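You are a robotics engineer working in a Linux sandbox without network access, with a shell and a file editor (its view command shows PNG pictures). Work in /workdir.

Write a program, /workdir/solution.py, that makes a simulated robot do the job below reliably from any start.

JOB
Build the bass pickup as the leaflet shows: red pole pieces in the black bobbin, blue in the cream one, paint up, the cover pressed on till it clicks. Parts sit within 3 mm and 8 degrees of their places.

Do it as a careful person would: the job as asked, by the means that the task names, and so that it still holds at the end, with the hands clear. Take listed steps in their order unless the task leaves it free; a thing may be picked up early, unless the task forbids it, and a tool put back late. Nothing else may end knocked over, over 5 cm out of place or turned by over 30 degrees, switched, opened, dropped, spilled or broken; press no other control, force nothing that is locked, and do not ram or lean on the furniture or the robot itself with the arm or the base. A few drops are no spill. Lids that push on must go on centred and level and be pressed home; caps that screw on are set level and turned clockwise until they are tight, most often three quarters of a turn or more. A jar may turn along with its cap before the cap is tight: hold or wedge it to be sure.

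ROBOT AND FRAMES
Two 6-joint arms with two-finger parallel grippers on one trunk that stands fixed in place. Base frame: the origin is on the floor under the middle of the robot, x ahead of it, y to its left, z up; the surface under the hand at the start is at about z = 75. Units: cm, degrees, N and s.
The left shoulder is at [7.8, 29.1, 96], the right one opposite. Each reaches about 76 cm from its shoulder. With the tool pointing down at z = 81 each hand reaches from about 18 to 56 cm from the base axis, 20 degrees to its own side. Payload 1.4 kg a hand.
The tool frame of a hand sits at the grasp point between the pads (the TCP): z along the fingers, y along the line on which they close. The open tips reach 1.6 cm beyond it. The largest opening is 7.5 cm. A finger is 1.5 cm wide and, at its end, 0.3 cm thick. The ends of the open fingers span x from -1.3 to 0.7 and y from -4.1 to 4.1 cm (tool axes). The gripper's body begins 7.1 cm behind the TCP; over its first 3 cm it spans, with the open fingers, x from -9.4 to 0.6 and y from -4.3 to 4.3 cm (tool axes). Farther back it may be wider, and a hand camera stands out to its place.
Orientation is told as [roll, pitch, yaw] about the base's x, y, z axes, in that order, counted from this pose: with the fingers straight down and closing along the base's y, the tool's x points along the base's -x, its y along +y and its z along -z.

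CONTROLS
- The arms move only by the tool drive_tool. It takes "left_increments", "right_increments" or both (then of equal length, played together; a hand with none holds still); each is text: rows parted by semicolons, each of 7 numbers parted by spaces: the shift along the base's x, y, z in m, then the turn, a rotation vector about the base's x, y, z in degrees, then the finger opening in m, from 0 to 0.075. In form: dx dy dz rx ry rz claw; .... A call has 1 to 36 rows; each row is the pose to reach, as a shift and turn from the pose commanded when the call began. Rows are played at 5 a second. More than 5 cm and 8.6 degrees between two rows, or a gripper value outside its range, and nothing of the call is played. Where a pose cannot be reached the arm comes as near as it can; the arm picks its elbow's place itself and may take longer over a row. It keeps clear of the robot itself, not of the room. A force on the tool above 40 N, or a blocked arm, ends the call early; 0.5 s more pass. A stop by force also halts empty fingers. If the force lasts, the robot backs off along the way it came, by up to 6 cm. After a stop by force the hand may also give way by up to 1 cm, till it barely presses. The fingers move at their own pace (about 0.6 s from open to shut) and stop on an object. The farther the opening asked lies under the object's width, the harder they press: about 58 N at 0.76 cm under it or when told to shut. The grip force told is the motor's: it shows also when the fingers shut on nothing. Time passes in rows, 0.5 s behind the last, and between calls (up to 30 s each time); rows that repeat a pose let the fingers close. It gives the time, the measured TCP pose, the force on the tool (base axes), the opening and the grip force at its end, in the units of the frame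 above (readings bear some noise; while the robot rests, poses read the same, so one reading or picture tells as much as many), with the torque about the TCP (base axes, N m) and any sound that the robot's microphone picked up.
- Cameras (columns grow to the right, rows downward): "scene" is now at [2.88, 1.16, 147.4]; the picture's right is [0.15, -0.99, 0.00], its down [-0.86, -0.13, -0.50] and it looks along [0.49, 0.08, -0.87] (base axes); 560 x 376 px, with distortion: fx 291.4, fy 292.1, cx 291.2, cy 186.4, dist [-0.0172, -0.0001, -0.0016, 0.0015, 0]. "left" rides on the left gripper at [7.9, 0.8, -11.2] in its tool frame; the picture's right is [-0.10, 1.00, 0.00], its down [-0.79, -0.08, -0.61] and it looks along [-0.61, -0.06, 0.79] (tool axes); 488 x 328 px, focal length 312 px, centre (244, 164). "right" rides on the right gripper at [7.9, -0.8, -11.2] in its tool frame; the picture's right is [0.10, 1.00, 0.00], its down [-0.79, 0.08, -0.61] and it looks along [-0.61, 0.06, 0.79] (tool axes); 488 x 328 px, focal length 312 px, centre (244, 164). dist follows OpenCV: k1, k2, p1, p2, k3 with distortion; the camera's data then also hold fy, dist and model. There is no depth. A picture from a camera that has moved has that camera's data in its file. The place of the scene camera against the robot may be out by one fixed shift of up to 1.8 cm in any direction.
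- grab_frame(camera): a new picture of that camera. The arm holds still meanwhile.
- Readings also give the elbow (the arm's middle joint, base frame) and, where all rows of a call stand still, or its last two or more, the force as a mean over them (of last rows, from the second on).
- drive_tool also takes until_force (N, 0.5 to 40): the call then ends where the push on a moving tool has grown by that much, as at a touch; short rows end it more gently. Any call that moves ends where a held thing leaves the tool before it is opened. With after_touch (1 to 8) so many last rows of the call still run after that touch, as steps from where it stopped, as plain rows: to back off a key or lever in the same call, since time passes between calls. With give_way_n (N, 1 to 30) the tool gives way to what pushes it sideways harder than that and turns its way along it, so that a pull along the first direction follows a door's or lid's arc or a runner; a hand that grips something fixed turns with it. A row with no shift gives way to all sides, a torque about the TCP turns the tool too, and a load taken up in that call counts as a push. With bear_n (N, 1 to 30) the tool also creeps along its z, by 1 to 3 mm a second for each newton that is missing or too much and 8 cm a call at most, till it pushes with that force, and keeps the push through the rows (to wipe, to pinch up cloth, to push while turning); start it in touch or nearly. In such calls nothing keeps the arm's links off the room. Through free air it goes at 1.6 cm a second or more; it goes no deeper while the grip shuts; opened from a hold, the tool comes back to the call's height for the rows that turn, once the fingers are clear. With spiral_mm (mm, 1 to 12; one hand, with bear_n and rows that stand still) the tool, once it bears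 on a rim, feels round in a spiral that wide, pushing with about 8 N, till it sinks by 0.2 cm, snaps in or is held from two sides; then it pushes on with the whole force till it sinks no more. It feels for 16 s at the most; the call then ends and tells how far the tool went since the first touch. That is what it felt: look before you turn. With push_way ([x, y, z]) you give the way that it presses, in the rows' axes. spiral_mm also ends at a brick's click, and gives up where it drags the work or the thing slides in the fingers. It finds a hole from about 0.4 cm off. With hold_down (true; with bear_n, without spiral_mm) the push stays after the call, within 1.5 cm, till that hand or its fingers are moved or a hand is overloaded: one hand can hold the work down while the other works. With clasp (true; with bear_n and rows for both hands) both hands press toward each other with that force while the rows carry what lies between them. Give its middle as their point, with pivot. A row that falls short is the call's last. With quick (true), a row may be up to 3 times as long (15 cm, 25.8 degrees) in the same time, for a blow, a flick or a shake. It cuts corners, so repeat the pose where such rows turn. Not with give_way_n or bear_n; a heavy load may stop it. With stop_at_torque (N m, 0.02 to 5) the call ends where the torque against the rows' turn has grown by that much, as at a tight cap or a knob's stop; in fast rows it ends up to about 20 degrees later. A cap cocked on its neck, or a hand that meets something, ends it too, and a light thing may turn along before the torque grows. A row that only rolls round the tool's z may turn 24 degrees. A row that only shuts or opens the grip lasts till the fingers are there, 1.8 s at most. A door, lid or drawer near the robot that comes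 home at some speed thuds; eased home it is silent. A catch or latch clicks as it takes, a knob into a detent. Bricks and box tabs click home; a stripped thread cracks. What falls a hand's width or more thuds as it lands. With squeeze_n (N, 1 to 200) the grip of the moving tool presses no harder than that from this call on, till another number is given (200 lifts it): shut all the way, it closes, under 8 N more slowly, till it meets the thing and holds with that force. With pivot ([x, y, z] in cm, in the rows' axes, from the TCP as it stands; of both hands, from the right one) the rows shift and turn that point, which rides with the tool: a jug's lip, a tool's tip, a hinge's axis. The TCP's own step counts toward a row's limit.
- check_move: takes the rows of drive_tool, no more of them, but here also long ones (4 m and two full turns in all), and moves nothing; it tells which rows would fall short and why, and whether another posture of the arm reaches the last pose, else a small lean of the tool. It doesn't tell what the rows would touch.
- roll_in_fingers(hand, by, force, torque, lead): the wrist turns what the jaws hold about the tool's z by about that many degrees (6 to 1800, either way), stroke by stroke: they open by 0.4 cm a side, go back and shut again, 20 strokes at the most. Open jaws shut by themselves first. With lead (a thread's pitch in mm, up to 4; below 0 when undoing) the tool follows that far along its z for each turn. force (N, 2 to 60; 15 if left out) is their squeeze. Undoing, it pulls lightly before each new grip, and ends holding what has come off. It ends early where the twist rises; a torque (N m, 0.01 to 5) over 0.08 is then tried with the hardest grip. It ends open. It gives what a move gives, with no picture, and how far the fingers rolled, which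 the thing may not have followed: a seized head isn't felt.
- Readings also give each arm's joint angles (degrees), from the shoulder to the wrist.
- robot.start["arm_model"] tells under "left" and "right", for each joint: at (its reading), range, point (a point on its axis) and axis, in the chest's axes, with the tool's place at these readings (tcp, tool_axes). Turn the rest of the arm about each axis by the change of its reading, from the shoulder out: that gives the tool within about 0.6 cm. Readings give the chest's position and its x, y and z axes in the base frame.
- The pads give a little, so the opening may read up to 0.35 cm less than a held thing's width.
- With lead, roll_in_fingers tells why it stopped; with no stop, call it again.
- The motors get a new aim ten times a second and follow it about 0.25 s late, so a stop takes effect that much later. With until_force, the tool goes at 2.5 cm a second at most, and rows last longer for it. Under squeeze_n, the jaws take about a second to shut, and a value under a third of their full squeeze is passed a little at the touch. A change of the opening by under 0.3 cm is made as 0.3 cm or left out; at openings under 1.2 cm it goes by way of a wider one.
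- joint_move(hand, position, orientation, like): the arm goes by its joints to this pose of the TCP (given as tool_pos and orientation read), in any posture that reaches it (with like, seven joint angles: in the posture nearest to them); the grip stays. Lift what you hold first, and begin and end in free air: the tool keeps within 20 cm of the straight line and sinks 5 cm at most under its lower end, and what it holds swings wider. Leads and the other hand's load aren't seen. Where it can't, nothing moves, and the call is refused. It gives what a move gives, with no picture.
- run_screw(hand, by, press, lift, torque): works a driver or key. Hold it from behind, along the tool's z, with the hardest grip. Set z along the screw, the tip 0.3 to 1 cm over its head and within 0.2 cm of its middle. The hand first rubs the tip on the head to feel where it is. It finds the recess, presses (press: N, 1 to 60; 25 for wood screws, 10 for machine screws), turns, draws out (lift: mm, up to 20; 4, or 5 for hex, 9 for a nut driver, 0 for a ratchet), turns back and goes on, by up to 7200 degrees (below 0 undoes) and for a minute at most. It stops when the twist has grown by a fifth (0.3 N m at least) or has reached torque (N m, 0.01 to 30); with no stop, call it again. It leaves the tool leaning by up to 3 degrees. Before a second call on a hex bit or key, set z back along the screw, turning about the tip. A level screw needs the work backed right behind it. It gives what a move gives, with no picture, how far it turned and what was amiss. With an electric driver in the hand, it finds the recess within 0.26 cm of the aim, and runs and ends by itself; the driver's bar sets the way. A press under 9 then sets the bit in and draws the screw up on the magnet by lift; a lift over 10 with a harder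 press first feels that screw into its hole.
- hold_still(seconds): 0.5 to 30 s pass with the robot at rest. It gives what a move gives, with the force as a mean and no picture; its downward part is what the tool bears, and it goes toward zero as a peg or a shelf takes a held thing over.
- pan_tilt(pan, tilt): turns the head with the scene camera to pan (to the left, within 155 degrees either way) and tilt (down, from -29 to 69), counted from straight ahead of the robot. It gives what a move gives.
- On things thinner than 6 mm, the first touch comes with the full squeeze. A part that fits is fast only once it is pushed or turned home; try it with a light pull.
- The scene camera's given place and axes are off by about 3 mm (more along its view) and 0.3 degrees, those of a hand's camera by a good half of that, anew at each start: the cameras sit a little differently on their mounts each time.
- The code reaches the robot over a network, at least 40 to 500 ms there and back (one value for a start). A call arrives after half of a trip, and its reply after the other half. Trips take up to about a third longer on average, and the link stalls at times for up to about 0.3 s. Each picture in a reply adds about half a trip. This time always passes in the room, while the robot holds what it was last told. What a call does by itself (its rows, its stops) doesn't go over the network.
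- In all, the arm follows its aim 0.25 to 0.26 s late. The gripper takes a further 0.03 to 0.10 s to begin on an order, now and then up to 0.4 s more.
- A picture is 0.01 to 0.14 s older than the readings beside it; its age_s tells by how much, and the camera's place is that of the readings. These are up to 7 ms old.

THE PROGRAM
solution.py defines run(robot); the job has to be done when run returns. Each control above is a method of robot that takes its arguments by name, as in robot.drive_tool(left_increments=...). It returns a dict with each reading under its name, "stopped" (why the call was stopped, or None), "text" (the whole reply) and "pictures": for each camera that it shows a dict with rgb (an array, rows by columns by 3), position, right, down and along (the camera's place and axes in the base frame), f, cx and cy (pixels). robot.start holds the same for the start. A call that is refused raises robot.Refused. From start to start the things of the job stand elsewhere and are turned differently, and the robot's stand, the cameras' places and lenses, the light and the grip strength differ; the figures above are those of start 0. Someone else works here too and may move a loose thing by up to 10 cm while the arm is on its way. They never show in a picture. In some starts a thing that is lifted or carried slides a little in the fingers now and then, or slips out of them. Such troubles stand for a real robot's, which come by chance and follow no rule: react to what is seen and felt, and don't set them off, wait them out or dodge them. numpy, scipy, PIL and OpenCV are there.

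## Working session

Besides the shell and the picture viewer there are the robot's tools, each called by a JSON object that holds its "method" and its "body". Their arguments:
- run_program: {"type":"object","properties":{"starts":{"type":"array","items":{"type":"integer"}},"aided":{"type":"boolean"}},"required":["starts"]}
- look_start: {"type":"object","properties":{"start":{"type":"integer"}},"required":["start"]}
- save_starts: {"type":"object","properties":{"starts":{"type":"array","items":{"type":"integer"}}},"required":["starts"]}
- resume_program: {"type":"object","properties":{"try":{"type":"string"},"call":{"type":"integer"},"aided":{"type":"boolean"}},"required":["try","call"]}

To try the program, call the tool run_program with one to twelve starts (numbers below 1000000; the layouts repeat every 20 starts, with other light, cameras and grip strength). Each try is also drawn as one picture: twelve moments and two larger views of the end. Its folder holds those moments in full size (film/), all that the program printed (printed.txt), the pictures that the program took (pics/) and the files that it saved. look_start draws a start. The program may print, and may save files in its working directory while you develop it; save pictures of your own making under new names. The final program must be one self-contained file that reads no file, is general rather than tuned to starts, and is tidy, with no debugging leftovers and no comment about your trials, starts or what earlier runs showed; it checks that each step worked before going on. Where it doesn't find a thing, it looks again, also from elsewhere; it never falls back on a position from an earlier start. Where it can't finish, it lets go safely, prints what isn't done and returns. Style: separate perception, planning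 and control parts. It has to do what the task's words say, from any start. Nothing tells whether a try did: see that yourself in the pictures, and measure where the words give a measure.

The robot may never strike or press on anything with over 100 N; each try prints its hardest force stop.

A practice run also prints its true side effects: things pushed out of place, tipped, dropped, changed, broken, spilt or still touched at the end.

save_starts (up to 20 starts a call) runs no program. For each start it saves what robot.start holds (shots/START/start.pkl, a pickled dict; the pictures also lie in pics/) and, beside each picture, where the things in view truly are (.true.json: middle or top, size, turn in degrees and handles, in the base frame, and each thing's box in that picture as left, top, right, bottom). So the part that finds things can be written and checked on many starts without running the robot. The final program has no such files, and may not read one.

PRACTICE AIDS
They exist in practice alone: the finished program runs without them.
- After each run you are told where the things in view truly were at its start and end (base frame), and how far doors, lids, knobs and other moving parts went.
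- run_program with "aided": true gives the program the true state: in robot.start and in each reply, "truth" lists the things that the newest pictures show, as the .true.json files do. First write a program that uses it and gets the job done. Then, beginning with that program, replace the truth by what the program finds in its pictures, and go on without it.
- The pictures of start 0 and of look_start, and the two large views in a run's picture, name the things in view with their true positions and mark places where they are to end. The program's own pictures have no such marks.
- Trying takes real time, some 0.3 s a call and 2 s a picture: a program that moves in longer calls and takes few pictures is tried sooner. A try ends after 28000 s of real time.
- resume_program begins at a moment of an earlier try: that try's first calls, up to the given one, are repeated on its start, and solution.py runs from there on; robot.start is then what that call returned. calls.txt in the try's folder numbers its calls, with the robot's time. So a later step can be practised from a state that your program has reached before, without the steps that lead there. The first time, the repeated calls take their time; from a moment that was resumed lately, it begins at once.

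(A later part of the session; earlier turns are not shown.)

```bash
cd /workdir && wc -l src/* && cat src/a_geometry.py src/b_shapes.py src/c_vision.py
```

```text
   163 src/a_geometry.py
   139 src/b_shapes.py
   241 src/c_vision.py
   174 src/d_calibration.py
   215 src/e_scene.py
   303 src/f_finding.py
   306 src/g_planning.py
   154 src/h_control.py
   174 src/i_workshop.py
   202 src/j_assembly.py
   158 src/k_job.py
  2229 total
import contextlib
import copy
import functools
import itertools
import re
from dataclasses import dataclass

import cv2
import numpy as np
from scipy import ndimage, optimize
from scipy.spatial.transform import Rotation


class Trouble(Exception):
    """A step could not be done as planned."""


# ======================================================================================
# Geometry
# ======================================================================================

EX, EY, EZ = np.eye(3)
TOOL_DOWN = np.diag([-1.0, 1.0, -1.0])


def unit(v):
    return np.asarray(v, float) / np.linalg.norm(v)


def turn(vector):
    """Rotation matrix of a rotation vector (radians)."""
    return cv2.Rodrigues(np.asarray(vector, float))[0]


def turn_of(matrix):
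    """Rotation vector (radians) of a rotation matrix."""
    return Rotation.from_matrix(matrix).as_rotvec()


def about(axis, degrees):
    return turn(np.asarray(axis) * np.radians(degrees))


def angle_between(a, b):
    return np.degrees(np.arccos(np.clip(unit(a) @ unit(b), -1, 1)))


def turn_onto(a, b):
    """The smallest rotation that takes direction a to direction b."""
    axis = np.cross(unit(a), unit(b))
    size = np.linalg.norm(axis)
    if size < 1e-9:
        return np.eye(3) if np.dot(a, b) > 0 else about(unit(np.cross(a, [0.3, 0.5, 0.8])), 180)
    return about(axis / size, angle_between(a, b))


def tool_axes(yaw=0.0, pitch=0.0, roll=0.0):
    """Axes of a downward tool; with a negative pitch the fingers lean away from the camera."""
    return about(EZ, yaw) @ about(EY, pitch) @ about(EX, roll) @ TOOL_DOWN


class Pose:
    """A rigid placement: axes R and origin p."""

    def __init__(self, R=None, p=(0, 0, 0)):
        self.R = np.eye(3) if R is None else R
        self.p = np.asarray(p, float)

    def __call__(self, points):
        return np.asarray(points, float) @ self.R.T + self.p

    def __matmul__(self, other):
        return Pose(self.R @ other.R, self(other.p))

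    @property
    def inv(self):
        return Pose(self.R.T, -self.p @ self.R)

    def shifted(self, shift):
        return Pose(self.R, self.p + shift)

    def nudged(self, twist):
        """Shifted by twist[:3] and turned about its own origin by twist[3:] (outer axes)."""
        return Pose(turn(twist[3:]) @ self.R, self.p + twist[:3])

    def twist_to(self, other):
        return np.r_[other.p - self.p, turn_of(other.R @ self.R.T)]


def blend(a, b, share):
    return a.nudged(a.twist_to(b) * share)


def box_corners(low, high):
    return np.array([[x, y, z] for x in (low[0], high[0]) for y in (low[1], high[1])
                     for z in (low[2], high[2])], float)


def distance_to_segment(points, a, b):
    share = np.clip((points - a) @ (b - a) / ((b - a) @ (b - a)), 0, 1)
    return np.linalg.norm(points - a - np.outer(share, b - a), axis=1)


class Chain:
    """Kinematics of one arm, from the robot's own arm model."""

    MOVING = [0, 1, 3, 4, 5, 6]
    STRAIGHT_ELBOW = np.radians(13.8)

    def __init__(self, start, side):
        model = start["arm_model"][side]
        chest = np.asarray(start["chest position"], float)
        self.q0 = np.radians(model["at"])[self.MOVING]
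        self.low, self.high = np.radians(model["range"])[self.MOVING].T
        self.low[2] = self.STRAIGHT_ELBOW
        self.points = np.array(model["point"])[self.MOVING] + chest
        self.axes = np.array([unit(a) for a in np.array(model["axis"])[self.MOVING]])
        axes = Rotation.from_matrix(np.transpose(model["tool_axes"])).as_matrix()
        self.tool0 = Pose(axes, model["tcp"] + chest)

    def frames(self, q):
        """The tool's pose, and a point on and the direction of each joint's axis."""
        link, points, axes = Pose(), [], []
        for point, axis, change in zip(self.points, self.axes, q - self.q0):
            points.append(link(point))
            axes.append(link.R @ axis)
            R = turn(axis * change)
            link = link @ Pose(R, point - R @ point)
        return link @ self.tool0, np.array(points), np.array(axes)

    def pose(self, q):
        return self.frames(q)[0]

    def jacobian(self, q):
        tool, points, axes = self.frames(q)
        return tool, np.vstack([np.cross(axes, tool.p - points).T, axes.T])

    def solve(self, goal, seed=None):
        """Joint angles that put the tool at goal, or None."""
        q = self.seed(goal) if seed is None else np.array(seed)
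        scale = np.array([1, 1, 1, 20, 20, 20.0])
        for _ in range(25):
            tool, J = self.jacobian(q)
            error = tool.twist_to(goal) * scale
            size = np.linalg.norm(error)
            if size < 1e-3:
                return q
            J = J * scale[:, None]
            step = np.linalg.solve(J.T @ J + min(1.0, size) * np.eye(6), J.T @ error)
            q = q + step * min(1.0, 0.5 / np.abs(step).max())
            q[2] = max(q[2], self.STRAIGHT_ELBOW + 0.03)
        return None

    def seed(self, goal):
        reach = goal.p - self.points[0]
        azimuth = np.arctan2(reach[1], reach[0]) * self.axes[0][2]
        return np.r_[azimuth, np.radians([35, 80, 60, 90, 0])]

    def margin(self, q):
        """Degrees to the nearest end of a joint's range."""
        return np.degrees(min((q - self.low).min(), (self.high - q).min()))


# ======================================================================================
# Shapes of the parts (cm). A part's origin is the middle of its top face, its y runs
# along its length; the board's origin is on its top face, under the baseplate's middle.
# ======================================================================================

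class Edges:
    """Sample points on edges, each with its direction. An edge of a wall also has the wall's
    outward direction and `drop`, the wall's height: positive at its top, negative at its foot."""

    def __init__(self, points, tangents, outward=0.0, drop=0.0):
        self.points = np.asarray(points, float)
        self.tangents = np.broadcast_to(tangents, self.points.shape)
        self.outward = np.broadcast_to(outward, self.points.shape)
        self.drop = np.broadcast_to(drop, len(self.points))

    def __len__(self):
        return len(self.points)

    def __add__(self, other):
        return Edges(*(np.concatenate(pair) for pair in zip(self.fields(), other.fields())))

    def __radd__(self, zero):
        return self

    def __getitem__(self, keep):
        return Edges(*(field[keep] for field in self.fields()))

    def fields(self):
        return self.points, self.tangents, self.outward, self.drop

    def placed(self, pose):
        return Edges(pose(self.points), self.tangents @ pose.R.T, self.outward @ pose.R.T, self.drop)


def line(a, b, spacing, outward=0.0, drop=0.0):
    a, b = np.asarray(a, float), np.asarray(b, float)
    count = max(1, int(round(np.linalg.norm(b - a) / spacing)))
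    along = (np.arange(count)[:, None] + 0.5) / count
    return Edges(a + along * (b - a), unit(b - a), outward, drop)


def rectangle(middle, half, spacing, drop):
    corners = [np.add(middle, [sx * half[0], sy * half[1], 0])
               for sx, sy in ((1, -1), (1, 1), (-1, 1), (-1, -1))]
    return sum(line(a, b, spacing, np.cross(unit(b - a), EZ), drop)
               for a, b in zip(corners, corners[1:] + corners[:1]))


def slab(top, half, spacing, height):
    """The upper and lower edges of a block."""
    return rectangle(top, half, spacing, height) + rectangle(top - height * EZ, half, spacing, -height)


def circle(middle, radius, count):
    angle = np.arange(count) * 2 * np.pi / count
    radial = np.c_[np.cos(angle), np.sin(angle), np.zeros(count)]
    return Edges(np.add(middle, radius * radial), np.cross(EZ, radial))


TABLE_Z = 75.0
BOARD_HALF, BOARD_THICK = (10.5, 26.0), 1.0
RACK_AT = [(-5.8, 16.5), (-5.8, -16.5)]
RACK_HALF, RACK_TOP, RACK_PITCH, RACK_BORE = (1.1, 6.8), 0.8, 3.6, 0.48
PLATE_HALF, PLATE_TOP, TAB_HALF, TAB_END = (2.7, 5.0), 0.3, 0.7, 6.4
PIN_X, PIN_Y, PIN_TOP, SEAT = 1.2, 4.15, 1.8, 0.2
BOBBIN_HALF, BOBBIN_HIGH, FLANGE = (1.15, 4.6), 1.2, 0.17
BORE_Y, BORE_RADIUS, PIN_HOLE_RADIUS = 1.9 * np.array([-1.5, -0.5, 0.5, 1.5]), 0.5, 0.215
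COVER_HALF, COVER_HIGH, COVER_BORE = (2.6, 4.85), 2.1, 0.55
POLE_RADIUS, POLE_LONG, PAINT_LONG = 0.47, 2.1, 1.21


def board_edges():
    edges = slab((0, 0, 0), BOARD_HALF, 0.8, BOARD_THICK)
    for x, y in RACK_AT:
        edges += slab((x, y, RACK_TOP), RACK_HALF, 0.5, RACK_TOP)
        for k in (-1.5, -0.5, 0.5, 1.5):
            edges += circle((x, y + k * RACK_PITCH, RACK_TOP), RACK_BORE, 8)
    return edges


def plate_edges():
    plate, tabs = (rectangle((0, 0, PLATE_TOP), half, 0.2, 0) + rectangle((0, 0, 0), half, 0.4, -PLATE_TOP)
                   for half in (PLATE_HALF, (TAB_HALF, TAB_END)))
    return (plate[np.abs(plate.points[:, 0]) > TAB_HALF + 0.1]
            + tabs[np.abs(tabs.points[:, 1]) > PLATE_HALF[1] + 0.15])


def bobbin_edges():
    edges = rectangle((0, 0, 0), BOBBIN_HALF, 0.2, FLANGE)
    edges += rectangle((0, 0, -FLANGE), BOBBIN_HALF, 0.3, 2 * FLANGE - BOBBIN_HIGH)
    edges += rectangle((0, 0, FLANGE - BOBBIN_HIGH), BOBBIN_HALF, 0.4, -FLANGE)
    edges += rectangle((0, 0, -BOBBIN_HIGH), BOBBIN_HALF, 0.4, -BOBBIN_HIGH)
    edges += sum(circle((0, y, 0), BORE_RADIUS, 20) for y in BORE_Y)
    return edges + sum(circle((0, y, 0), PIN_HOLE_RADIUS, 10) for y in (-PIN_Y, PIN_Y))


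def cover_edges():
    edges = slab((0, 0, 0), COVER_HALF, 0.25, COVER_HIGH)
    return edges + sum(circle((x, y, 0), COVER_BORE, 14) for x in (-PIN_X, PIN_X) for y in BORE_Y)


def pole_edges(eye):
    """The outline of a pole piece, and the end of its paint, as seen from a point in its own frame."""
    bearing = np.arctan2(eye[1], eye[0])
    half = np.arccos(min(1.0, POLE_RADIUS / max(np.hypot(*eye[:2]), 1e-6)))
    edges = 0
    for depth, bevel, behind, count in ((0.025, 0.05, eye[2] > 0, 40), (PAINT_LONG, 0, False, 56),
                                        (POLE_LONG - 0.025, 0.05, eye[2] < -POLE_LONG, 20)):
        rim = circle((0, 0, -depth), POLE_RADIUS - bevel, count)
        edges += rim[rim.points[:, :2] @ unit(eye[:2]) * (-1 if behind else 1) > 0.1]
    for angle in (bearing - half, bearing + half):
        top = POLE_RADIUS * np.array([np.cos(angle), np.sin(angle), 0])
        edges += line(top - 0.1 * EZ, top - PAINT_LONG * EZ, 0.1)
        edges += line(top - PAINT_LONG * EZ, top - (POLE_LONG - 0.1) * EZ, 0.2)
    return edges


PLATE_EDGES, BOBBIN_EDGES, COVER_EDGES = plate_edges(), bobbin_edges(), cover_edges()
BOARD_EDGES = board_edges() + PLATE_EDGES

# One finger in the tool frame, with y counted outward from its gripping face.
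TIP = np.array([0.1, 0.0, 1.6])
FINGER = dict(near=(0.62, 0.0, 1.6), near_out=(0.62, 0.26, 1.6), far=(-0.45, 0.0, 1.6),
              knee=(0.62, 0.74, -1.07), shoulder=(0.62, 2.09, -4.3), heel=(-4.9, 0.18, -3.5),
              root=(0.62, 2.7, -5.4), root_top=(0.62, 2.7, -7.1), back=(-8.5, 0.3, -7.1))
CAMERA_AT = {"left": (7.88, 0.77, -11.24), "right": (7.88, -0.77, -11.24)}


def finger_points(names, sign, opening):
    return np.array([FINGER[n] for n in names]) * [1, sign, 1] + [0, sign * opening / 2, 0]


def finger_edges(opening):
    pairs = [("near", "near_out", 0.09), ("near_out", "knee", 0.2), ("knee", "shoulder", 0.3),
             ("near", "far", 0.3), ("far", "heel", 0.6)]
    return sum(line(*finger_points(pair[:2], sign, opening), pair[2])
               for sign in (1, -1) for pair in pairs)


# ======================================================================================
# Perception: pictures and edge fitting
# ======================================================================================

def camera_pose(data):
    axes = np.column_stack([data["right"], data["down"], data["along"]])
    return Pose(Rotation.from_matrix(axes).as_matrix(), data["position"])


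def sample(image, pixels):
    """Bilinear values of an image at pixels (..., 2)."""
    flat = np.asarray(pixels, np.float32).reshape(-1, pixels.shape[-2], 2)
    values = cv2.remap(image, flat[..., 0], flat[..., 1], cv2.INTER_LINEAR)
    return values.reshape(pixels.shape[:-1] + image.shape[2:])


def white_balance(rgb):
    """Channel gains that make the commonest colour of the lighter pixels grey."""
    colours = rgb[::4, ::4].reshape(-1, 3) + 1
    light = colours[(colours.mean(1) > np.median(colours.mean(1))) & (colours.max(1) < 250)]
    if len(light) < 50:
        return np.ones(3, np.float32)
    return np.median(light.mean(1, keepdims=True) / light, 0)


DIRECTIONS = 12


class Picture:
    """A hand camera's picture. `camera` is the best estimate of where it was taken from."""

    def __init__(self, data):
        self.rgb = np.asarray(data["rgb"], np.float32)
        self.focal = data["f"]
        self.centre = np.array([data["cx"], data["cy"]]) - 0.5
        self.camera = camera_pose(data)
        self.smooth = cv2.GaussianBlur(self.rgb, (0, 0), 0.7)
        self.slopes = [cv2.Sobel(self.smooth, cv2.CV_32F, *d, scale=1 / 8) for d in ((1, 0), (0, 1))]
        self.level = cv2.GaussianBlur(self.rgb.mean(2), (0, 0), 2.0) + 25
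        self.clear = np.zeros(self.rgb.shape[:2], np.uint8)
        self.clear[3:-3, 3:-3] = 1
        self.balanced = self.smooth * white_balance(self.smooth)
        self.maps, self.paints = [], {}

    def pixels(self, points):
        """Pixels of points given in the camera's frame."""
        return points[..., :2] / np.maximum(points[..., 2:], 0.5) * self.focal + self.centre

    def project(self, points):
        return self.pixels(self.camera.inv(points))

    def rays(self, pixels):
        flat = (np.asarray(pixels, float) - self.centre) / self.focal
        return np.concatenate([flat, np.ones(flat.shape[:-1] + (1,))], -1) @ self.camera.R.T

    def on_level(self, pixels, z):
        """Where the rays through pixels meet the level plane at height z."""
        rays = self.rays(pixels)
        return self.camera.p + rays * (z - self.camera.p[2]) / np.minimum(rays[..., 2:], -0.02)

    def without(self, solids, margin=2):
        """A copy in which convex solids (points in the camera's frame) are masked out."""
        masked = copy.copy(self)
        masked.clear = self.clear.copy()
        for solid in solids:
            if solid[:, 2].min() > 1.0:
                hull = cv2.convexHull(np.round(self.pixels(solid)).astype(np.int32))
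                cv2.fillConvexPoly(masked.clear, hull, 0)
                if margin:
                    cv2.polylines(masked.clear, [hull], True, 0, 2 * margin)
        return masked

    def hiding(self, solids, margin=1):
        """A copy in which solids (given in the board's frame) are masked out."""
        return self.without([self.camera.inv(solid.outline()) for solid in solids], margin)

    def shows(self, pixels):
        """Which pixels lie inside the picture and are not masked."""
        rows, cols = self.clear.shape
        at = np.round(pixels).astype(int)
        return self.clear[np.clip(at[..., 1], 0, rows - 1), np.clip(at[..., 0], 0, cols - 1)] > 0

    def layout(self, edges, seen, border=0):
        """Pixels and normals of edges whose frame is at `seen` in the camera's, and which of
        them are in view and not blurred into the foot of their wall."""
        points = seen(edges.points)
        pixels = self.pixels(points)
        along = self.pixels(points + 0.01 * edges.tangents @ seen.R.T) - pixels
        normals = along[:, ::-1] * [1, -1] / (np.linalg.norm(along, axis=1)[:, None] + 1e-9)
        below = self.pixels(points - edges.drop[:, None] * seen.R[:, 2]) - pixels
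        wall = np.abs((below * normals).sum(1))
        facing = (edges.outward @ seen.R.T * points).sum(1) < 0
        distinct = np.where(facing, (wall > 2.2) | (edges.drop == 0), edges.drop >= 0)
        inside = (np.abs(pixels - self.centre) < self.centre + border).all(1) if border else self.shows(pixels)
        return pixels, normals, distinct & inside & (points[:, 2] > 2)

    def contrast(self, pixels, normals):
        """Colour slope across edges, and the share of it that runs along them."""
        gx, gy = (sample(s, pixels) for s in self.slopes)
        across = gx * normals[..., :1] + gy * normals[..., 1:]
        along = gy * normals[..., :1] - gx * normals[..., 1:]
        return np.sqrt((across ** 2).mean(-1)), np.sqrt((along ** 2).mean(-1))

    def find_edges(self, pixels, normals, reach):
        """Offsets along the normals of the three clearest edges within reach (nan if none)."""
        steps = np.arange(-reach - 1, reach + 1.01, 0.5)
        probes = pixels[:, None] + steps[None, :, None] * normals[:, None]
        across, along = self.contrast(probes, normals[:, None])
        left, mid, right = across[:, :-2], across[:, 1:-1], across[:, 2:]
        strength = (across / np.maximum(sample(self.level, probes), 1))[:, 1:-1]
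        peak = (mid > left) & (mid >= right) & (mid > 1.3 * along[:, 1:-1]) & (strength > 0.018)
        strength = np.where(peak & self.shows(probes[:, 1:-1]), strength, 0)
        strength[strength < 0.3 * strength.max(1, keepdims=True)] = 0
        best = np.argsort(-strength, 1)[:, :3]
        offsets = steps[1:-1] + 0.25 * (left - right) / np.minimum(left - 2 * mid + right, -1e-6)
        offsets[strength == 0] = np.nan
        return np.take_along_axis(offsets, best, 1)

    def paint(self, colour, wary=True):
        """How clearly each pixel shows red or blue paint (0 to 1). If wary, brownish reds don't count."""
        if (colour, wary) not in self.paints:
            red, green, blue = np.moveaxis(self.balanced, 2, 0)
            if colour == "red":
                chroma, full = red - green - (2.5 if wary else 1.2) * np.maximum(green - blue, 0), red
            else:
                chroma, full = blue - np.maximum(red, green - 0.3 * (blue - red)), blue
            self.paints[colour, wary] = np.clip((chroma / (np.minimum(full, 130) + 15) - 0.14) / 0.16, 0, 1)
        return self.paints[colour, wary] * self.clear

    def gradient(self):
        """Size and direction of the steepest change of colour at each pixel."""
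        gx, gy = self.slopes
        xx, xy, yy = (gx * gx).mean(2), (gx * gy).mean(2), (gy * gy).mean(2)
        return np.sqrt(xx + yy), np.arctan2(2 * xy, xx - yy) / 2

    def edge_points(self):
        """Pixels on clear edges, and the direction in which each edge runs."""
        size, direction = self.gradient()
        strong = (size > 0.04 * self.level) & (size > 0.85 * cv2.dilate(size, np.ones((3, 3))))
        rows, cols = np.nonzero(strong & (self.clear > 0))
        return np.c_[cols, rows], np.c_[-np.sin(direction[rows, cols]), np.cos(direction[rows, cols])]

    def edge_maps(self):
        """For each of the edge directions, how near each pixel is to a clear edge (0 to 1)."""
        if not self.maps:
            size, direction = self.gradient()
            ridge = size > 0.75 * cv2.dilate(size, np.ones((3, 3)))
            strength = np.clip((size / self.level - 0.008) / 0.025, 0, 1) * ridge
            for k in range(DIRECTIONS):
                agreement = np.clip((np.cos(2 * direction - 2 * np.pi * k / DIRECTIONS) - 0.6) / 0.3, 0, 1)
                near = cv2.dilate(strength * agreement, np.ones((3, 3)))
                self.maps.append((255 * cv2.GaussianBlur(near, (0, 0), 0.8)).astype(np.uint8))
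            self.maps[:] = [np.array(self.maps)]
        return self.maps[0]

    def support(self, pixels, normals):
        """How much speaks for edges at pixels (..., n, 2) with these normals."""
        bins = np.round(np.arctan2(normals[..., 1], normals[..., 0]) / np.pi * DIRECTIONS).astype(int) % DIRECTIONS
        cols, rows = np.moveaxis(np.clip(np.round(pixels), 0, np.array(self.clear.shape[::-1]) - 1).astype(int), -1, 0)
        return ((self.edge_maps()[bins, rows, cols] / np.float32(255) - 0.35) * self.clear[rows, cols]).sum(-1)


class Fit:
    """Result of an edge fit: parameters, their information, and how well the edges matched."""

    def __init__(self, x, information, matched, shown):
        self.x, self.information, self.matched, self.shown = x, information, matched, shown
        self.share = matched / max(shown, 1)


EDGE_NOISE = 1.0


def fit_edges(views, information, reaches, guess=None):
    """Finds the parameters x (prior: zero, with the given information) that lay edges on what
    pictures show. Each view is (picture, edges, place): place(x) gives the pose of the edges'
    frame in the camera's. The search narrows through the reaches (pixels)."""
    x = np.zeros(len(information)) if guess is None else guess
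    total, matched, shown = information, 0, 0
    for reach in reaches:
        rows, offsets = [], []
        for picture, edges, place in views:
            seen = place(x)
            pixels, normals, usable = picture.layout(edges, seen)
            if not usable.any():
                continue
            points, pixels, normals = edges.points[usable], pixels[usable], normals[usable]
            offsets.append(picture.find_edges(pixels, normals, reach))
            moved = [picture.pixels(place(x + 1e-4 * e)(points)) for e in np.eye(len(x))]
            rows.append((((np.array(moved) - pixels) * normals).sum(2) / 1e-4).T)
        if not rows:
            break
        J, offsets = np.vstack(rows), np.nan_to_num(np.vstack(offsets), nan=1e3)
        step = np.zeros(len(x))
        for width in np.geomspace(reach, max(0.7, reach / 4), 5):
            gaps = offsets - (J @ step)[:, None]
            gap = np.take_along_axis(gaps, np.abs(gaps).argmin(1)[:, None], 1)[:, 0]
            weight = 1 / (1 + (gap / width) ** 2) ** 2 / EDGE_NOISE ** 2
            total = information + J.T @ (J * weight[:, None])
            step += np.linalg.solve(total, J.T @ (weight * gap) - information @ (x + step))
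        x = x + step
        matched, shown = int((np.abs(gap) < 0.9).sum()), len(gap)
    return Fit(x, total, matched, shown)


def search_edges(view, information, count=3):
    """The best few distinct parameter guesses within the prior's reach, for one view."""
    picture, edges, place = view
    zero = np.zeros(len(information))
    pixels, normals, usable = picture.layout(edges, place(zero), border=30)
    if usable.sum() < 6:
        return [zero]
    keep = np.flatnonzero(usable)[::1 + usable.sum() // 220]
    points, pixels, normals = edges.points[keep], pixels[keep], normals[keep]
    root = np.linalg.cholesky(np.linalg.inv(information))
    flows = np.array([picture.pixels(place(1e-3 * column)(points)) - pixels for column in root.T]) / 1e-3
    basis, sizes, _ = np.linalg.svd(flows.reshape(len(zero), -1) / np.sqrt(len(keep)), full_matrices=False)
    basis, sizes = basis[:, :4], sizes[:4] + 1e-6
    step = 2.0
    while np.prod(2 * np.round(3.3 * sizes / step) + 1) > 30000:
        step *= 1.1
    ranges = [np.arange(-n, n + 1) * step / size for size, n in zip(sizes, np.round(3.3 * sizes / step))]
    grid = np.stack(np.meshgrid(*ranges), -1).reshape(-1, len(sizes))
    grid = grid[(grid ** 2).sum(1) < 15]
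    flows = (basis.T @ flows.reshape(len(zero), -1)).astype(np.float32)
    moved = (grid.astype(np.float32) @ flows).reshape(len(grid), -1, 2) + pixels.astype(np.float32)
    scores = picture.support(moved, normals) - 0.5 * (grid ** 2).sum(1)
    guesses = []
    while len(guesses) < count and scores.max() > -1e6:
        best = grid[scores.argmax()]
        guesses.append(root @ basis @ best)
        scores[np.linalg.norm((grid - best) * sizes, axis=1) < 2 * step] = -1e9
    return guesses


def track_edges(view, information):
    """The best fit of one view anywhere within the prior's reach."""
    fits = [fit_edges([view], information, (4, 3, 2), guess) for guess in search_edges(view, information)]
    return max(fits, key=lambda fit: fit.matched - 0.35 * fit.shown - 1.5 * fit.x @ information @ fit.x)
```

```bash
cd /workdir && cat src/g_planning.py
```

```text
# ======================================================================================
# Planning: grips, places and ways
# ======================================================================================

@dataclass
class Handling:
    """How a kind of part is gripped and brought into its place (cm)."""
    opening: float  # of the fingers on the way to the part
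    release: float  # of the fingers when they let go of it
    depth: float    # of the finger tips below its top
    rim: float      # above its place, where it lands if it is off
    push: float     # below the rim, to try whether it goes in
    capture: float  # how far off it may be and still go in
    squeeze: float  # of the fingers (N)


HANDLING = {"pole": Handling(2.3, 1.55, 0.85, BOBBIN_HIGH, 0.7, 0.05, 40),
            "bobbin": Handling(3.6, 2.8, 0.7, PIN_TOP - SEAT, 0.55, 0.1, 20),
            "cover": Handling(6.6, 6.0, 0.9, BOBBIN_HIGH, 0.6, 0.08, 20)}
PITCH_RANGE = (-46, 41)
STANDS_UP_TO = 12


def slots():
    """The parts in their places, in the order of the leaflet."""
    rows = (("black", "red", PIN_X), ("cream", "blue", -PIN_X))
    return ([Part("bobbin", shade, Pose(None, (x, 0, SEAT + BOBBIN_HIGH))) for shade, _, x in rows]
            + [Part("pole", paint, Pose(None, (x, y * np.sign(x), SEAT + POLE_LONG)))
               for _, paint, x in rows for y in BORE_Y]
            + [Part("cover", "black", Pose(None, (0, 0, SEAT + COVER_HIGH)))])


def tip_at(point, axes):
    """The hand's pose that has the middle of its finger tips at a point."""
    return Pose(axes, point - axes @ TIP)


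def lowest_tip_at(point, yaw, pitch):
    """The hand's pose that has the lowest corner of its finger tips at the height of a point."""
    return tip_at(point + 0.53 * abs(np.sin(np.radians(pitch))) * EZ, tool_axes(yaw, pitch))


def upward(pose):
    """The way up along the fingers' faces."""
    return unit(EZ - pose.R[2, 1] * pose.R[:, 1])


# The robot stops a move that brings this outline of a hand into its deck, or near its arm's foot or upper arm.
DECK = Solid.between((-40, -43.3, 77.8), (16.55, 43.3, 86.9))
FOOT_RADIUS, UPPER_ARM_RADIUS = 4.6, 4.95
HAND_OUTLINE = np.array([(x, y * side, z) for side in (1, 0, -1) for x, y, z in (
    (0.6, 3.8, 1.6), (0.6, 5, -2), (-4, 5, -2), (0.6, 6.2, -5.8), (-5, 6.2, -5.6), (-9, 6.2, -5.4), (-9, 5.8, -7.8),
    (-1.8, 6.3, -7.5), (4, 3, -11), (8.4, 1.4, -11.3), (9.6, 1.6, -13.2), (0, 3, -16))])


def room_to_body(chain, q):
    tool, (foot, shoulder, elbow, *_), _ = chain.frames(q)
    points = tool(HAND_OUTLINE)
    return min(DECK.distance(points).min(),
               distance_to_segment(points, foot - 7 * EZ, foot + 2 * EZ).min() - FOOT_RADIUS,
               distance_to_segment(points, shoulder, elbow).min() - UPPER_ARM_RADIUS)


def comfort(hand, poses):
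    """How freely the arm can take these poses: the least distance of a joint from its limit in
    degrees, or of the hand from the robot's body in millimetres. Negative if out of reach."""
    least, q = 90.0, None
    for pose in poses:
        q = hand.joints_for(pose, q)
        if q is None:
            return -90.0
        least = min(least, hand.chain.margin(q), np.degrees(q[2] - Chain.STRAIGHT_ELBOW) - 10,
                    10 * room_to_body(hand.chain, q) - 4)
    return least


def viewpoint(hand, point, distance, axes):
    """The hand's pose that shows a point in the picture's middle column, clear of the fingers."""
    return Pose(axes, point - axes @ hand.model.mount(distance * unit([0, -0.3, 1])))


def bearing(hand, point):
    """The yaw at which the arm reaches straight out to a point."""
    reach = np.asarray(point) - hand.calibration.board.inv(hand.chain.points[0])
    return np.degrees(np.arctan2(reach[1], reach[0]))


def cheapest(options, *extra_costs):
    """The option (cost, ...) whose cost plus extra costs is least, with that sum as its cost; or None."""
    best, least = None, np.inf
    for cost, *option in sorted(options, key=lambda o: o[0]):
        for extra_cost in extra_costs:
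            if cost < least:
                cost += extra_cost(*option)
        if cost < least:
            best, least = (cost, *option), cost
    return best


class Planner:
    """Chooses among poses of the hands. A `grasp` is the pose of a part in the hand's frame."""

    SPOTS = [np.array([x, y, 0.0]) for x in (-7, -4.5, -2, 1, 4, 7) for y in np.arange(-22.5, 23, 2.5)]

    def __init__(self, scene, hands):
        self.scene, self.hands = scene, hands
        self.failures = []

    def strain(self, hand, pose, opening, part, rise=3.5):
        """The cost of working at a pose: more where work has failed before, and infinite if the
        hand doesn't fit there or can't reach it."""
        up = upward(pose)
        gap = self.scene.clearance([pose.shifted(up * h) for h in (0, 0.7, 1.5, 3)], opening, [part])
        ease = comfort(hand, [pose.shifted(up * h) for h in (0, rise / 2, rise)]) if gap > 0.04 else -1
        if ease < 4:
            return np.inf
        twists = [pose.twist_to(failed) for other, failed in self.failures if other is hand]
        failed = sum(np.linalg.norm(t[:3]) < 4 and np.linalg.norm(t[3:]) < np.radians(18) for t in twists)
        return 0.6 * max(0, 25 - ease) + 30 * max(0, 0.4 - gap) + 15 * failed

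    def grips(self, hand, part):
        """Poses of the hand around a part, as (cost, hand, pose, opening)."""
        handling, ahead = HANDLING[part.kind], bearing(hand, part.middle)
        if part.kind != "pole":
            poses = self.block_grips(part, handling)
        elif abs(part.tilt - 90) > 70:
            top = part.middle + POLE_LONG / 2 * EZ
            poses = [(0.3 * abs(pitch) + 0.04 * abs(yaw) + 40 * less,
                      lowest_tip_at(top + (less - handling.depth) * EZ, ahead + yaw, pitch))
                     for yaw in range(-105, 106, 15) for pitch in (0, -10, -20, -28, -35, -43, 12, 24, 35)
                     for less in (0, 0.2)]
        else:
            heading = np.degrees(np.arctan2(part.pose.R[1, 2], part.pose.R[0, 2]))
            poses = [(8 * abs(along - 0.7) + 40 * less,
                      lowest_tip_at(part.pose((0, 0, -along)) + (less - 0.39) * EZ, yaw, pitch))
                     for yaw in (heading, heading + 180) for pitch in range(-43, 39, 3)
                     for along in (0.45, 0.7, 1.0, 1.3) for less in (0, 0.15)]
        cost = 0.15 * abs(ahead)
        return [(cost + more + narrow, hand, pose, opening) for more, pose in poses
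                for narrow, opening in ((0, handling.opening), (6, handling.release + 0.15))]

    @staticmethod
    def block_grips(part, handling):
        """Grips across a bobbin or cover. If it is tilted sideways the hand may stay more upright.
        The cover is best taken nearer to the camera's end, so that the baseplate shows beyond it."""
        nearer = 1.5 * (part.kind == "cover")
        roll = np.degrees(np.arcsin(part.pose.R[2, 0]))
        slope = np.degrees(np.arcsin(part.pose.R[2, 1]))
        for back in (0, 14, 26, 38)[:1 + int(abs(roll) + 4) // 13]:
            frame = part.pose @ Pose(about(EY, np.sign(roll) * back), (0, 0, -0.6 * (back > 0)))
            for along, yaw, pitch, less in itertools.product((0, 1.5, -1.5, 3, -3), (90, -90),
                                                             (0, -10, -20, -30, 12, 24), (0, 0.2)):
                point = np.array([0, along, less - (handling.depth if back == 0 else 0.3)])
                yield ((3 + 2 * nearer) * abs(along + nearer * np.sign(yaw)) + 0.3 * abs(pitch) + 2 * back + 25 * less
                       + 0.1 * abs(pitch - slope * np.sign(yaw)), frame @ lowest_tip_at(point, yaw, pitch))

    def release_height(self, pose, slot, part):
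        """How far above its place a part has to be let go to keep the fingers clear."""
        handling = HANDLING[slot.kind]
        for height in np.arange(0.1, handling.rim - 0.5, 0.1):
            if self.scene.clearance([pose.shifted(EZ * height)], handling.release, [part]) > 0.12:
                return height
        return None

    def insertion(self, hand, part, grasp, slot):
        """The best way to put a gripped part in its place: (cost, the part's pose there), or None."""
        handling, ahead = HANDLING[slot.kind], bearing(hand, slot.pose.p)
        if angle_between(grasp.R[:, 2], -EZ) > 36 or abs(grasp.R[1, 2]) > 0.14:
            return None
        if slot.kind == "pole":
            upright = turn_onto(TOOL_DOWN @ grasp.R[:, 2], EZ) @ TOOL_DOWN @ grasp.R
            options = [(0.04 * abs(yaw), Pose(about(EZ, ahead + yaw) @ upright, slot.pose.p))
                       for yaw in range(-90, 91, 15)]
        else:
            options = [(0.0, Pose(about(EZ, yaw), slot.pose.p)) for yaw in (0, 180)]

        def strain(goal):
            pose = (goal @ grasp.inv).shifted(EZ * (handling.rim - 0.55))
            return 2 * self.strain(hand, pose, handling.release, part, 3.0)
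        return cheapest(options, strain)

    def pressing(self, part, point):
        """A pose in which closed finger tips stand on a point of a part: (cost, hand, pose), or None."""
        options = [(0.1 * abs(yaw - bearing(hand, point)) + 0.1 * abs(bearing(hand, point)), hand,
                    tip_at(point, tool_axes(yaw))) for hand in self.hands for yaw in range(-90, 91, 15)]
        return cheapest(options, lambda hand, pose: self.strain(hand, pose.shifted(EZ * 0.6), 0, part, 2.0))

    def direct(self, part, slot):
        """A grip with which the part can go straight to its place: (cost, hand, pose, opening), or None."""
        known = {}

        def strain(hand, pose, opening):
            grasp = pose.inv @ part.pose
            key = (hand.side, *np.round(grasp.R[:, 2], 2), *np.round(grasp.p, 1))
            if key not in known:
                known[key] = self.insertion(hand, part, grasp, slot)
            return known[key][0] + self.strain(hand, pose, opening, part) if known[key] else np.inf
        return cheapest([g for hand in self.hands for g in self.grips(hand, part)], strain)

    @staticmethod
    def standing_pitch(grasp):
        """The pitch of the hand at which a gripped part is upright."""
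        return np.degrees(np.arctan2(grasp.R[0, 2], -grasp.R[2, 2]))

    def left_tilt(self, grasp):
        """How far from upright a gripped part stays when the hand pitches as far as it can."""
        pitch = self.standing_pitch(grasp)
        return abs(pitch - np.clip(pitch, *PITCH_RANGE))

    def raising(self, part):
        """A grip with which a lying pole piece can be stood up, or None."""
        options = [(cost + 3 * self.left_tilt(pose.inv @ part.pose), hand, pose, opening)
                   for h in self.hands for cost, hand, pose, opening in self.grips(h, part)
                   if self.left_tilt(pose.inv @ part.pose) < STANDS_UP_TO - 1]
        return cheapest(options, lambda hand, pose, opening: self.strain(hand, pose, opening, part, 2.5))

    def any_grip(self, part):
        options = [(cost + 0.2 * angle_between(pose.R[:, 2], -EZ), hand, pose, opening)
                   for h in self.hands for cost, hand, pose, opening in self.grips(h, part)]
        if part.kind == "pole" and part.tilt > 160:
            options = [option for option in options if angle_between(option[2].R[:, 2], -EZ) > 15]
        return cheapest(options, lambda hand, pose, opening: self.strain(hand, pose, opening, part, 2.5))

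    def grip(self, part, slot):
        """The best grip on a part: one for a slot if there is any, else one to set it down with."""
        plan = slot and self.direct(part, slot)
        if plan:
            return plan
        plan = (part.kind == "pole" and self.raising(part)) or self.any_grip(part)
        return plan and (plan[0] + 40, *plan[1:])

    def set_down(self, hand, part, grasp):
        """Where to put a gripped part on the board for a new grip: upright if the hand can turn it
        that far, else lying so that it can be stood up from there. Gives the part's pose, or None."""
        wanted = self.standing_pitch(grasp)
        stands = part.kind != "pole" or self.left_tilt(grasp) < STANDS_UP_TO
        if not stands:
            wanted -= 90 * np.sign(wanted)
        pitch = np.clip(wanted, *PITCH_RANGE)
        pitches = [p for p in (pitch, pitch - 3 * np.sign(pitch), pitch - 6 * np.sign(pitch))
                   if abs(p - wanted) < (STANDS_UP_TO + 1 if stands else 58)]
        others = [solid for solid in self.scene.solids([part]) if solid not in SUPPORTS[:2]]
        options = []
        for spot in self.SPOTS:
            room = min(solid.distance(spot + 0.3 * EZ) for solid in others)
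            ahead = bearing(hand, spot)
            if room > part.half[0] + 0.9:
                cost = 4 * max(0, 4 - room) + 0.25 * np.linalg.norm(spot - part.middle) + 0.2 * np.linalg.norm(spot)
                options += [(cost + 2 * abs(p - wanted) + (0 if stands else 0.2 * abs(abs(yaw) - 80)), spot,
                             tool_axes(ahead + yaw, p) @ grasp.R) for yaw in range(-105, 106, 15) for p in pitches]

        def placed(spot, R):
            if part.kind != "pole":
                R = turn_onto(R[:, 2], EZ) @ R if abs(grasp.R[1, 2]) < 0.14 else R
            moved = part.at(Pose(R, spot + R[:, 2] * part.half[2]))
            return moved.at(moved.pose.shifted(-EZ * moved.solid().surface()[:, 2].min()))

        def strain(spot, R):
            moved = placed(spot, R)
            points = moved.solid().surface()
            if (np.abs(points[:, :2]) > np.subtract(BOARD_HALF, 0.5)).any() or min(
                    solid.distance(points).min() for solid in others) < 0.8:
                return np.inf
            return self.strain(hand, moved.pose @ grasp.inv, HANDLING[part.kind].opening, part, 2.5)

        def outlook(spot, R):
            if stands:
                return 0
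            real, part.pose = part.pose, placed(spot, turn_onto(R[:, 2], R[:, 2] * [1, 1, 0]) @ R).pose
            plan, part.pose = self.raising(part), real
            return 0.5 * max(0, plan[0] - 35) if plan else 25
        best = cheapest(options, strain, outlook)
        return best and placed(*best[1:]).pose

    def dropping(self, hand):
        """A pose of the hand over the clearest spot of the board that it reaches."""
        others = [solid for solid in self.scene.solids([hand.load]) if solid not in SUPPORTS[:2]]
        options = [(-min(solid.distance(spot + 0.3 * EZ) for solid in others), tip_at(spot + 3.5 * EZ, tool_axes(yaw)))
                   for spot in self.SPOTS for yaw in bearing(hand, spot) + np.array([0, 45, -45])]
        best = cheapest(options, lambda pose: self.strain(hand, pose.shifted(-2.5 * EZ), 3.0, hand.load))
        if best is None:
            raise Trouble(f"no room for the {hand.load}")
        return best[1]

    def route(self, hand, goal, opening):
        """Poses that take the hand through free air from above where it is to above a goal, or None."""
        start, board = hand.pose, hand.calibration.board.inv
        but, carried = ([hand.load], hand.load.at(hand.grasp).solid().surface()) if hand.load else ([], None)
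        least = min(0, comfort(hand, [start]) - 2)
        shares = np.linspace(0, 1, 31)
        for rise, way in itertools.product((0, 1, 2, 3, 4.5, 6, 8, 11, 16, 22), ("straight", "bowed", "by joints")):
            height = min(start(TIP)[2], goal(TIP)[2]) + rise
            first, last = (pose.shifted(upward(pose) * max(0, height - pose(TIP)[2])) for pose in (start, goal))
            if comfort(hand, [blend(a, b, s) for a, b in ((start, first), (goal, last)) for s in (0.3, 0.6, 1)]) < least:
                continue
            q_first, q_last = hand.joints_for(first), hand.joints_for(last)
            poses = [board @ hand.model.hand(q_first + (q_last - q_first) * s) for s in shares]
            if way != "by joints":
                bow = np.outer(np.sqrt(np.abs(np.sin(np.pi * shares))), (6, 0, 3)) * (way == "bowed")
                tips = first(TIP) + np.outer(shares, last(TIP) - first(TIP)) + bow
                poses = [tip_at(tip, pose.R) for tip, pose in zip(tips, poses)]
            if self.scene.clearance(poses, opening, but, carried) > 1.3 and comfort(hand, poses) > least:
                return poses
        return None
```

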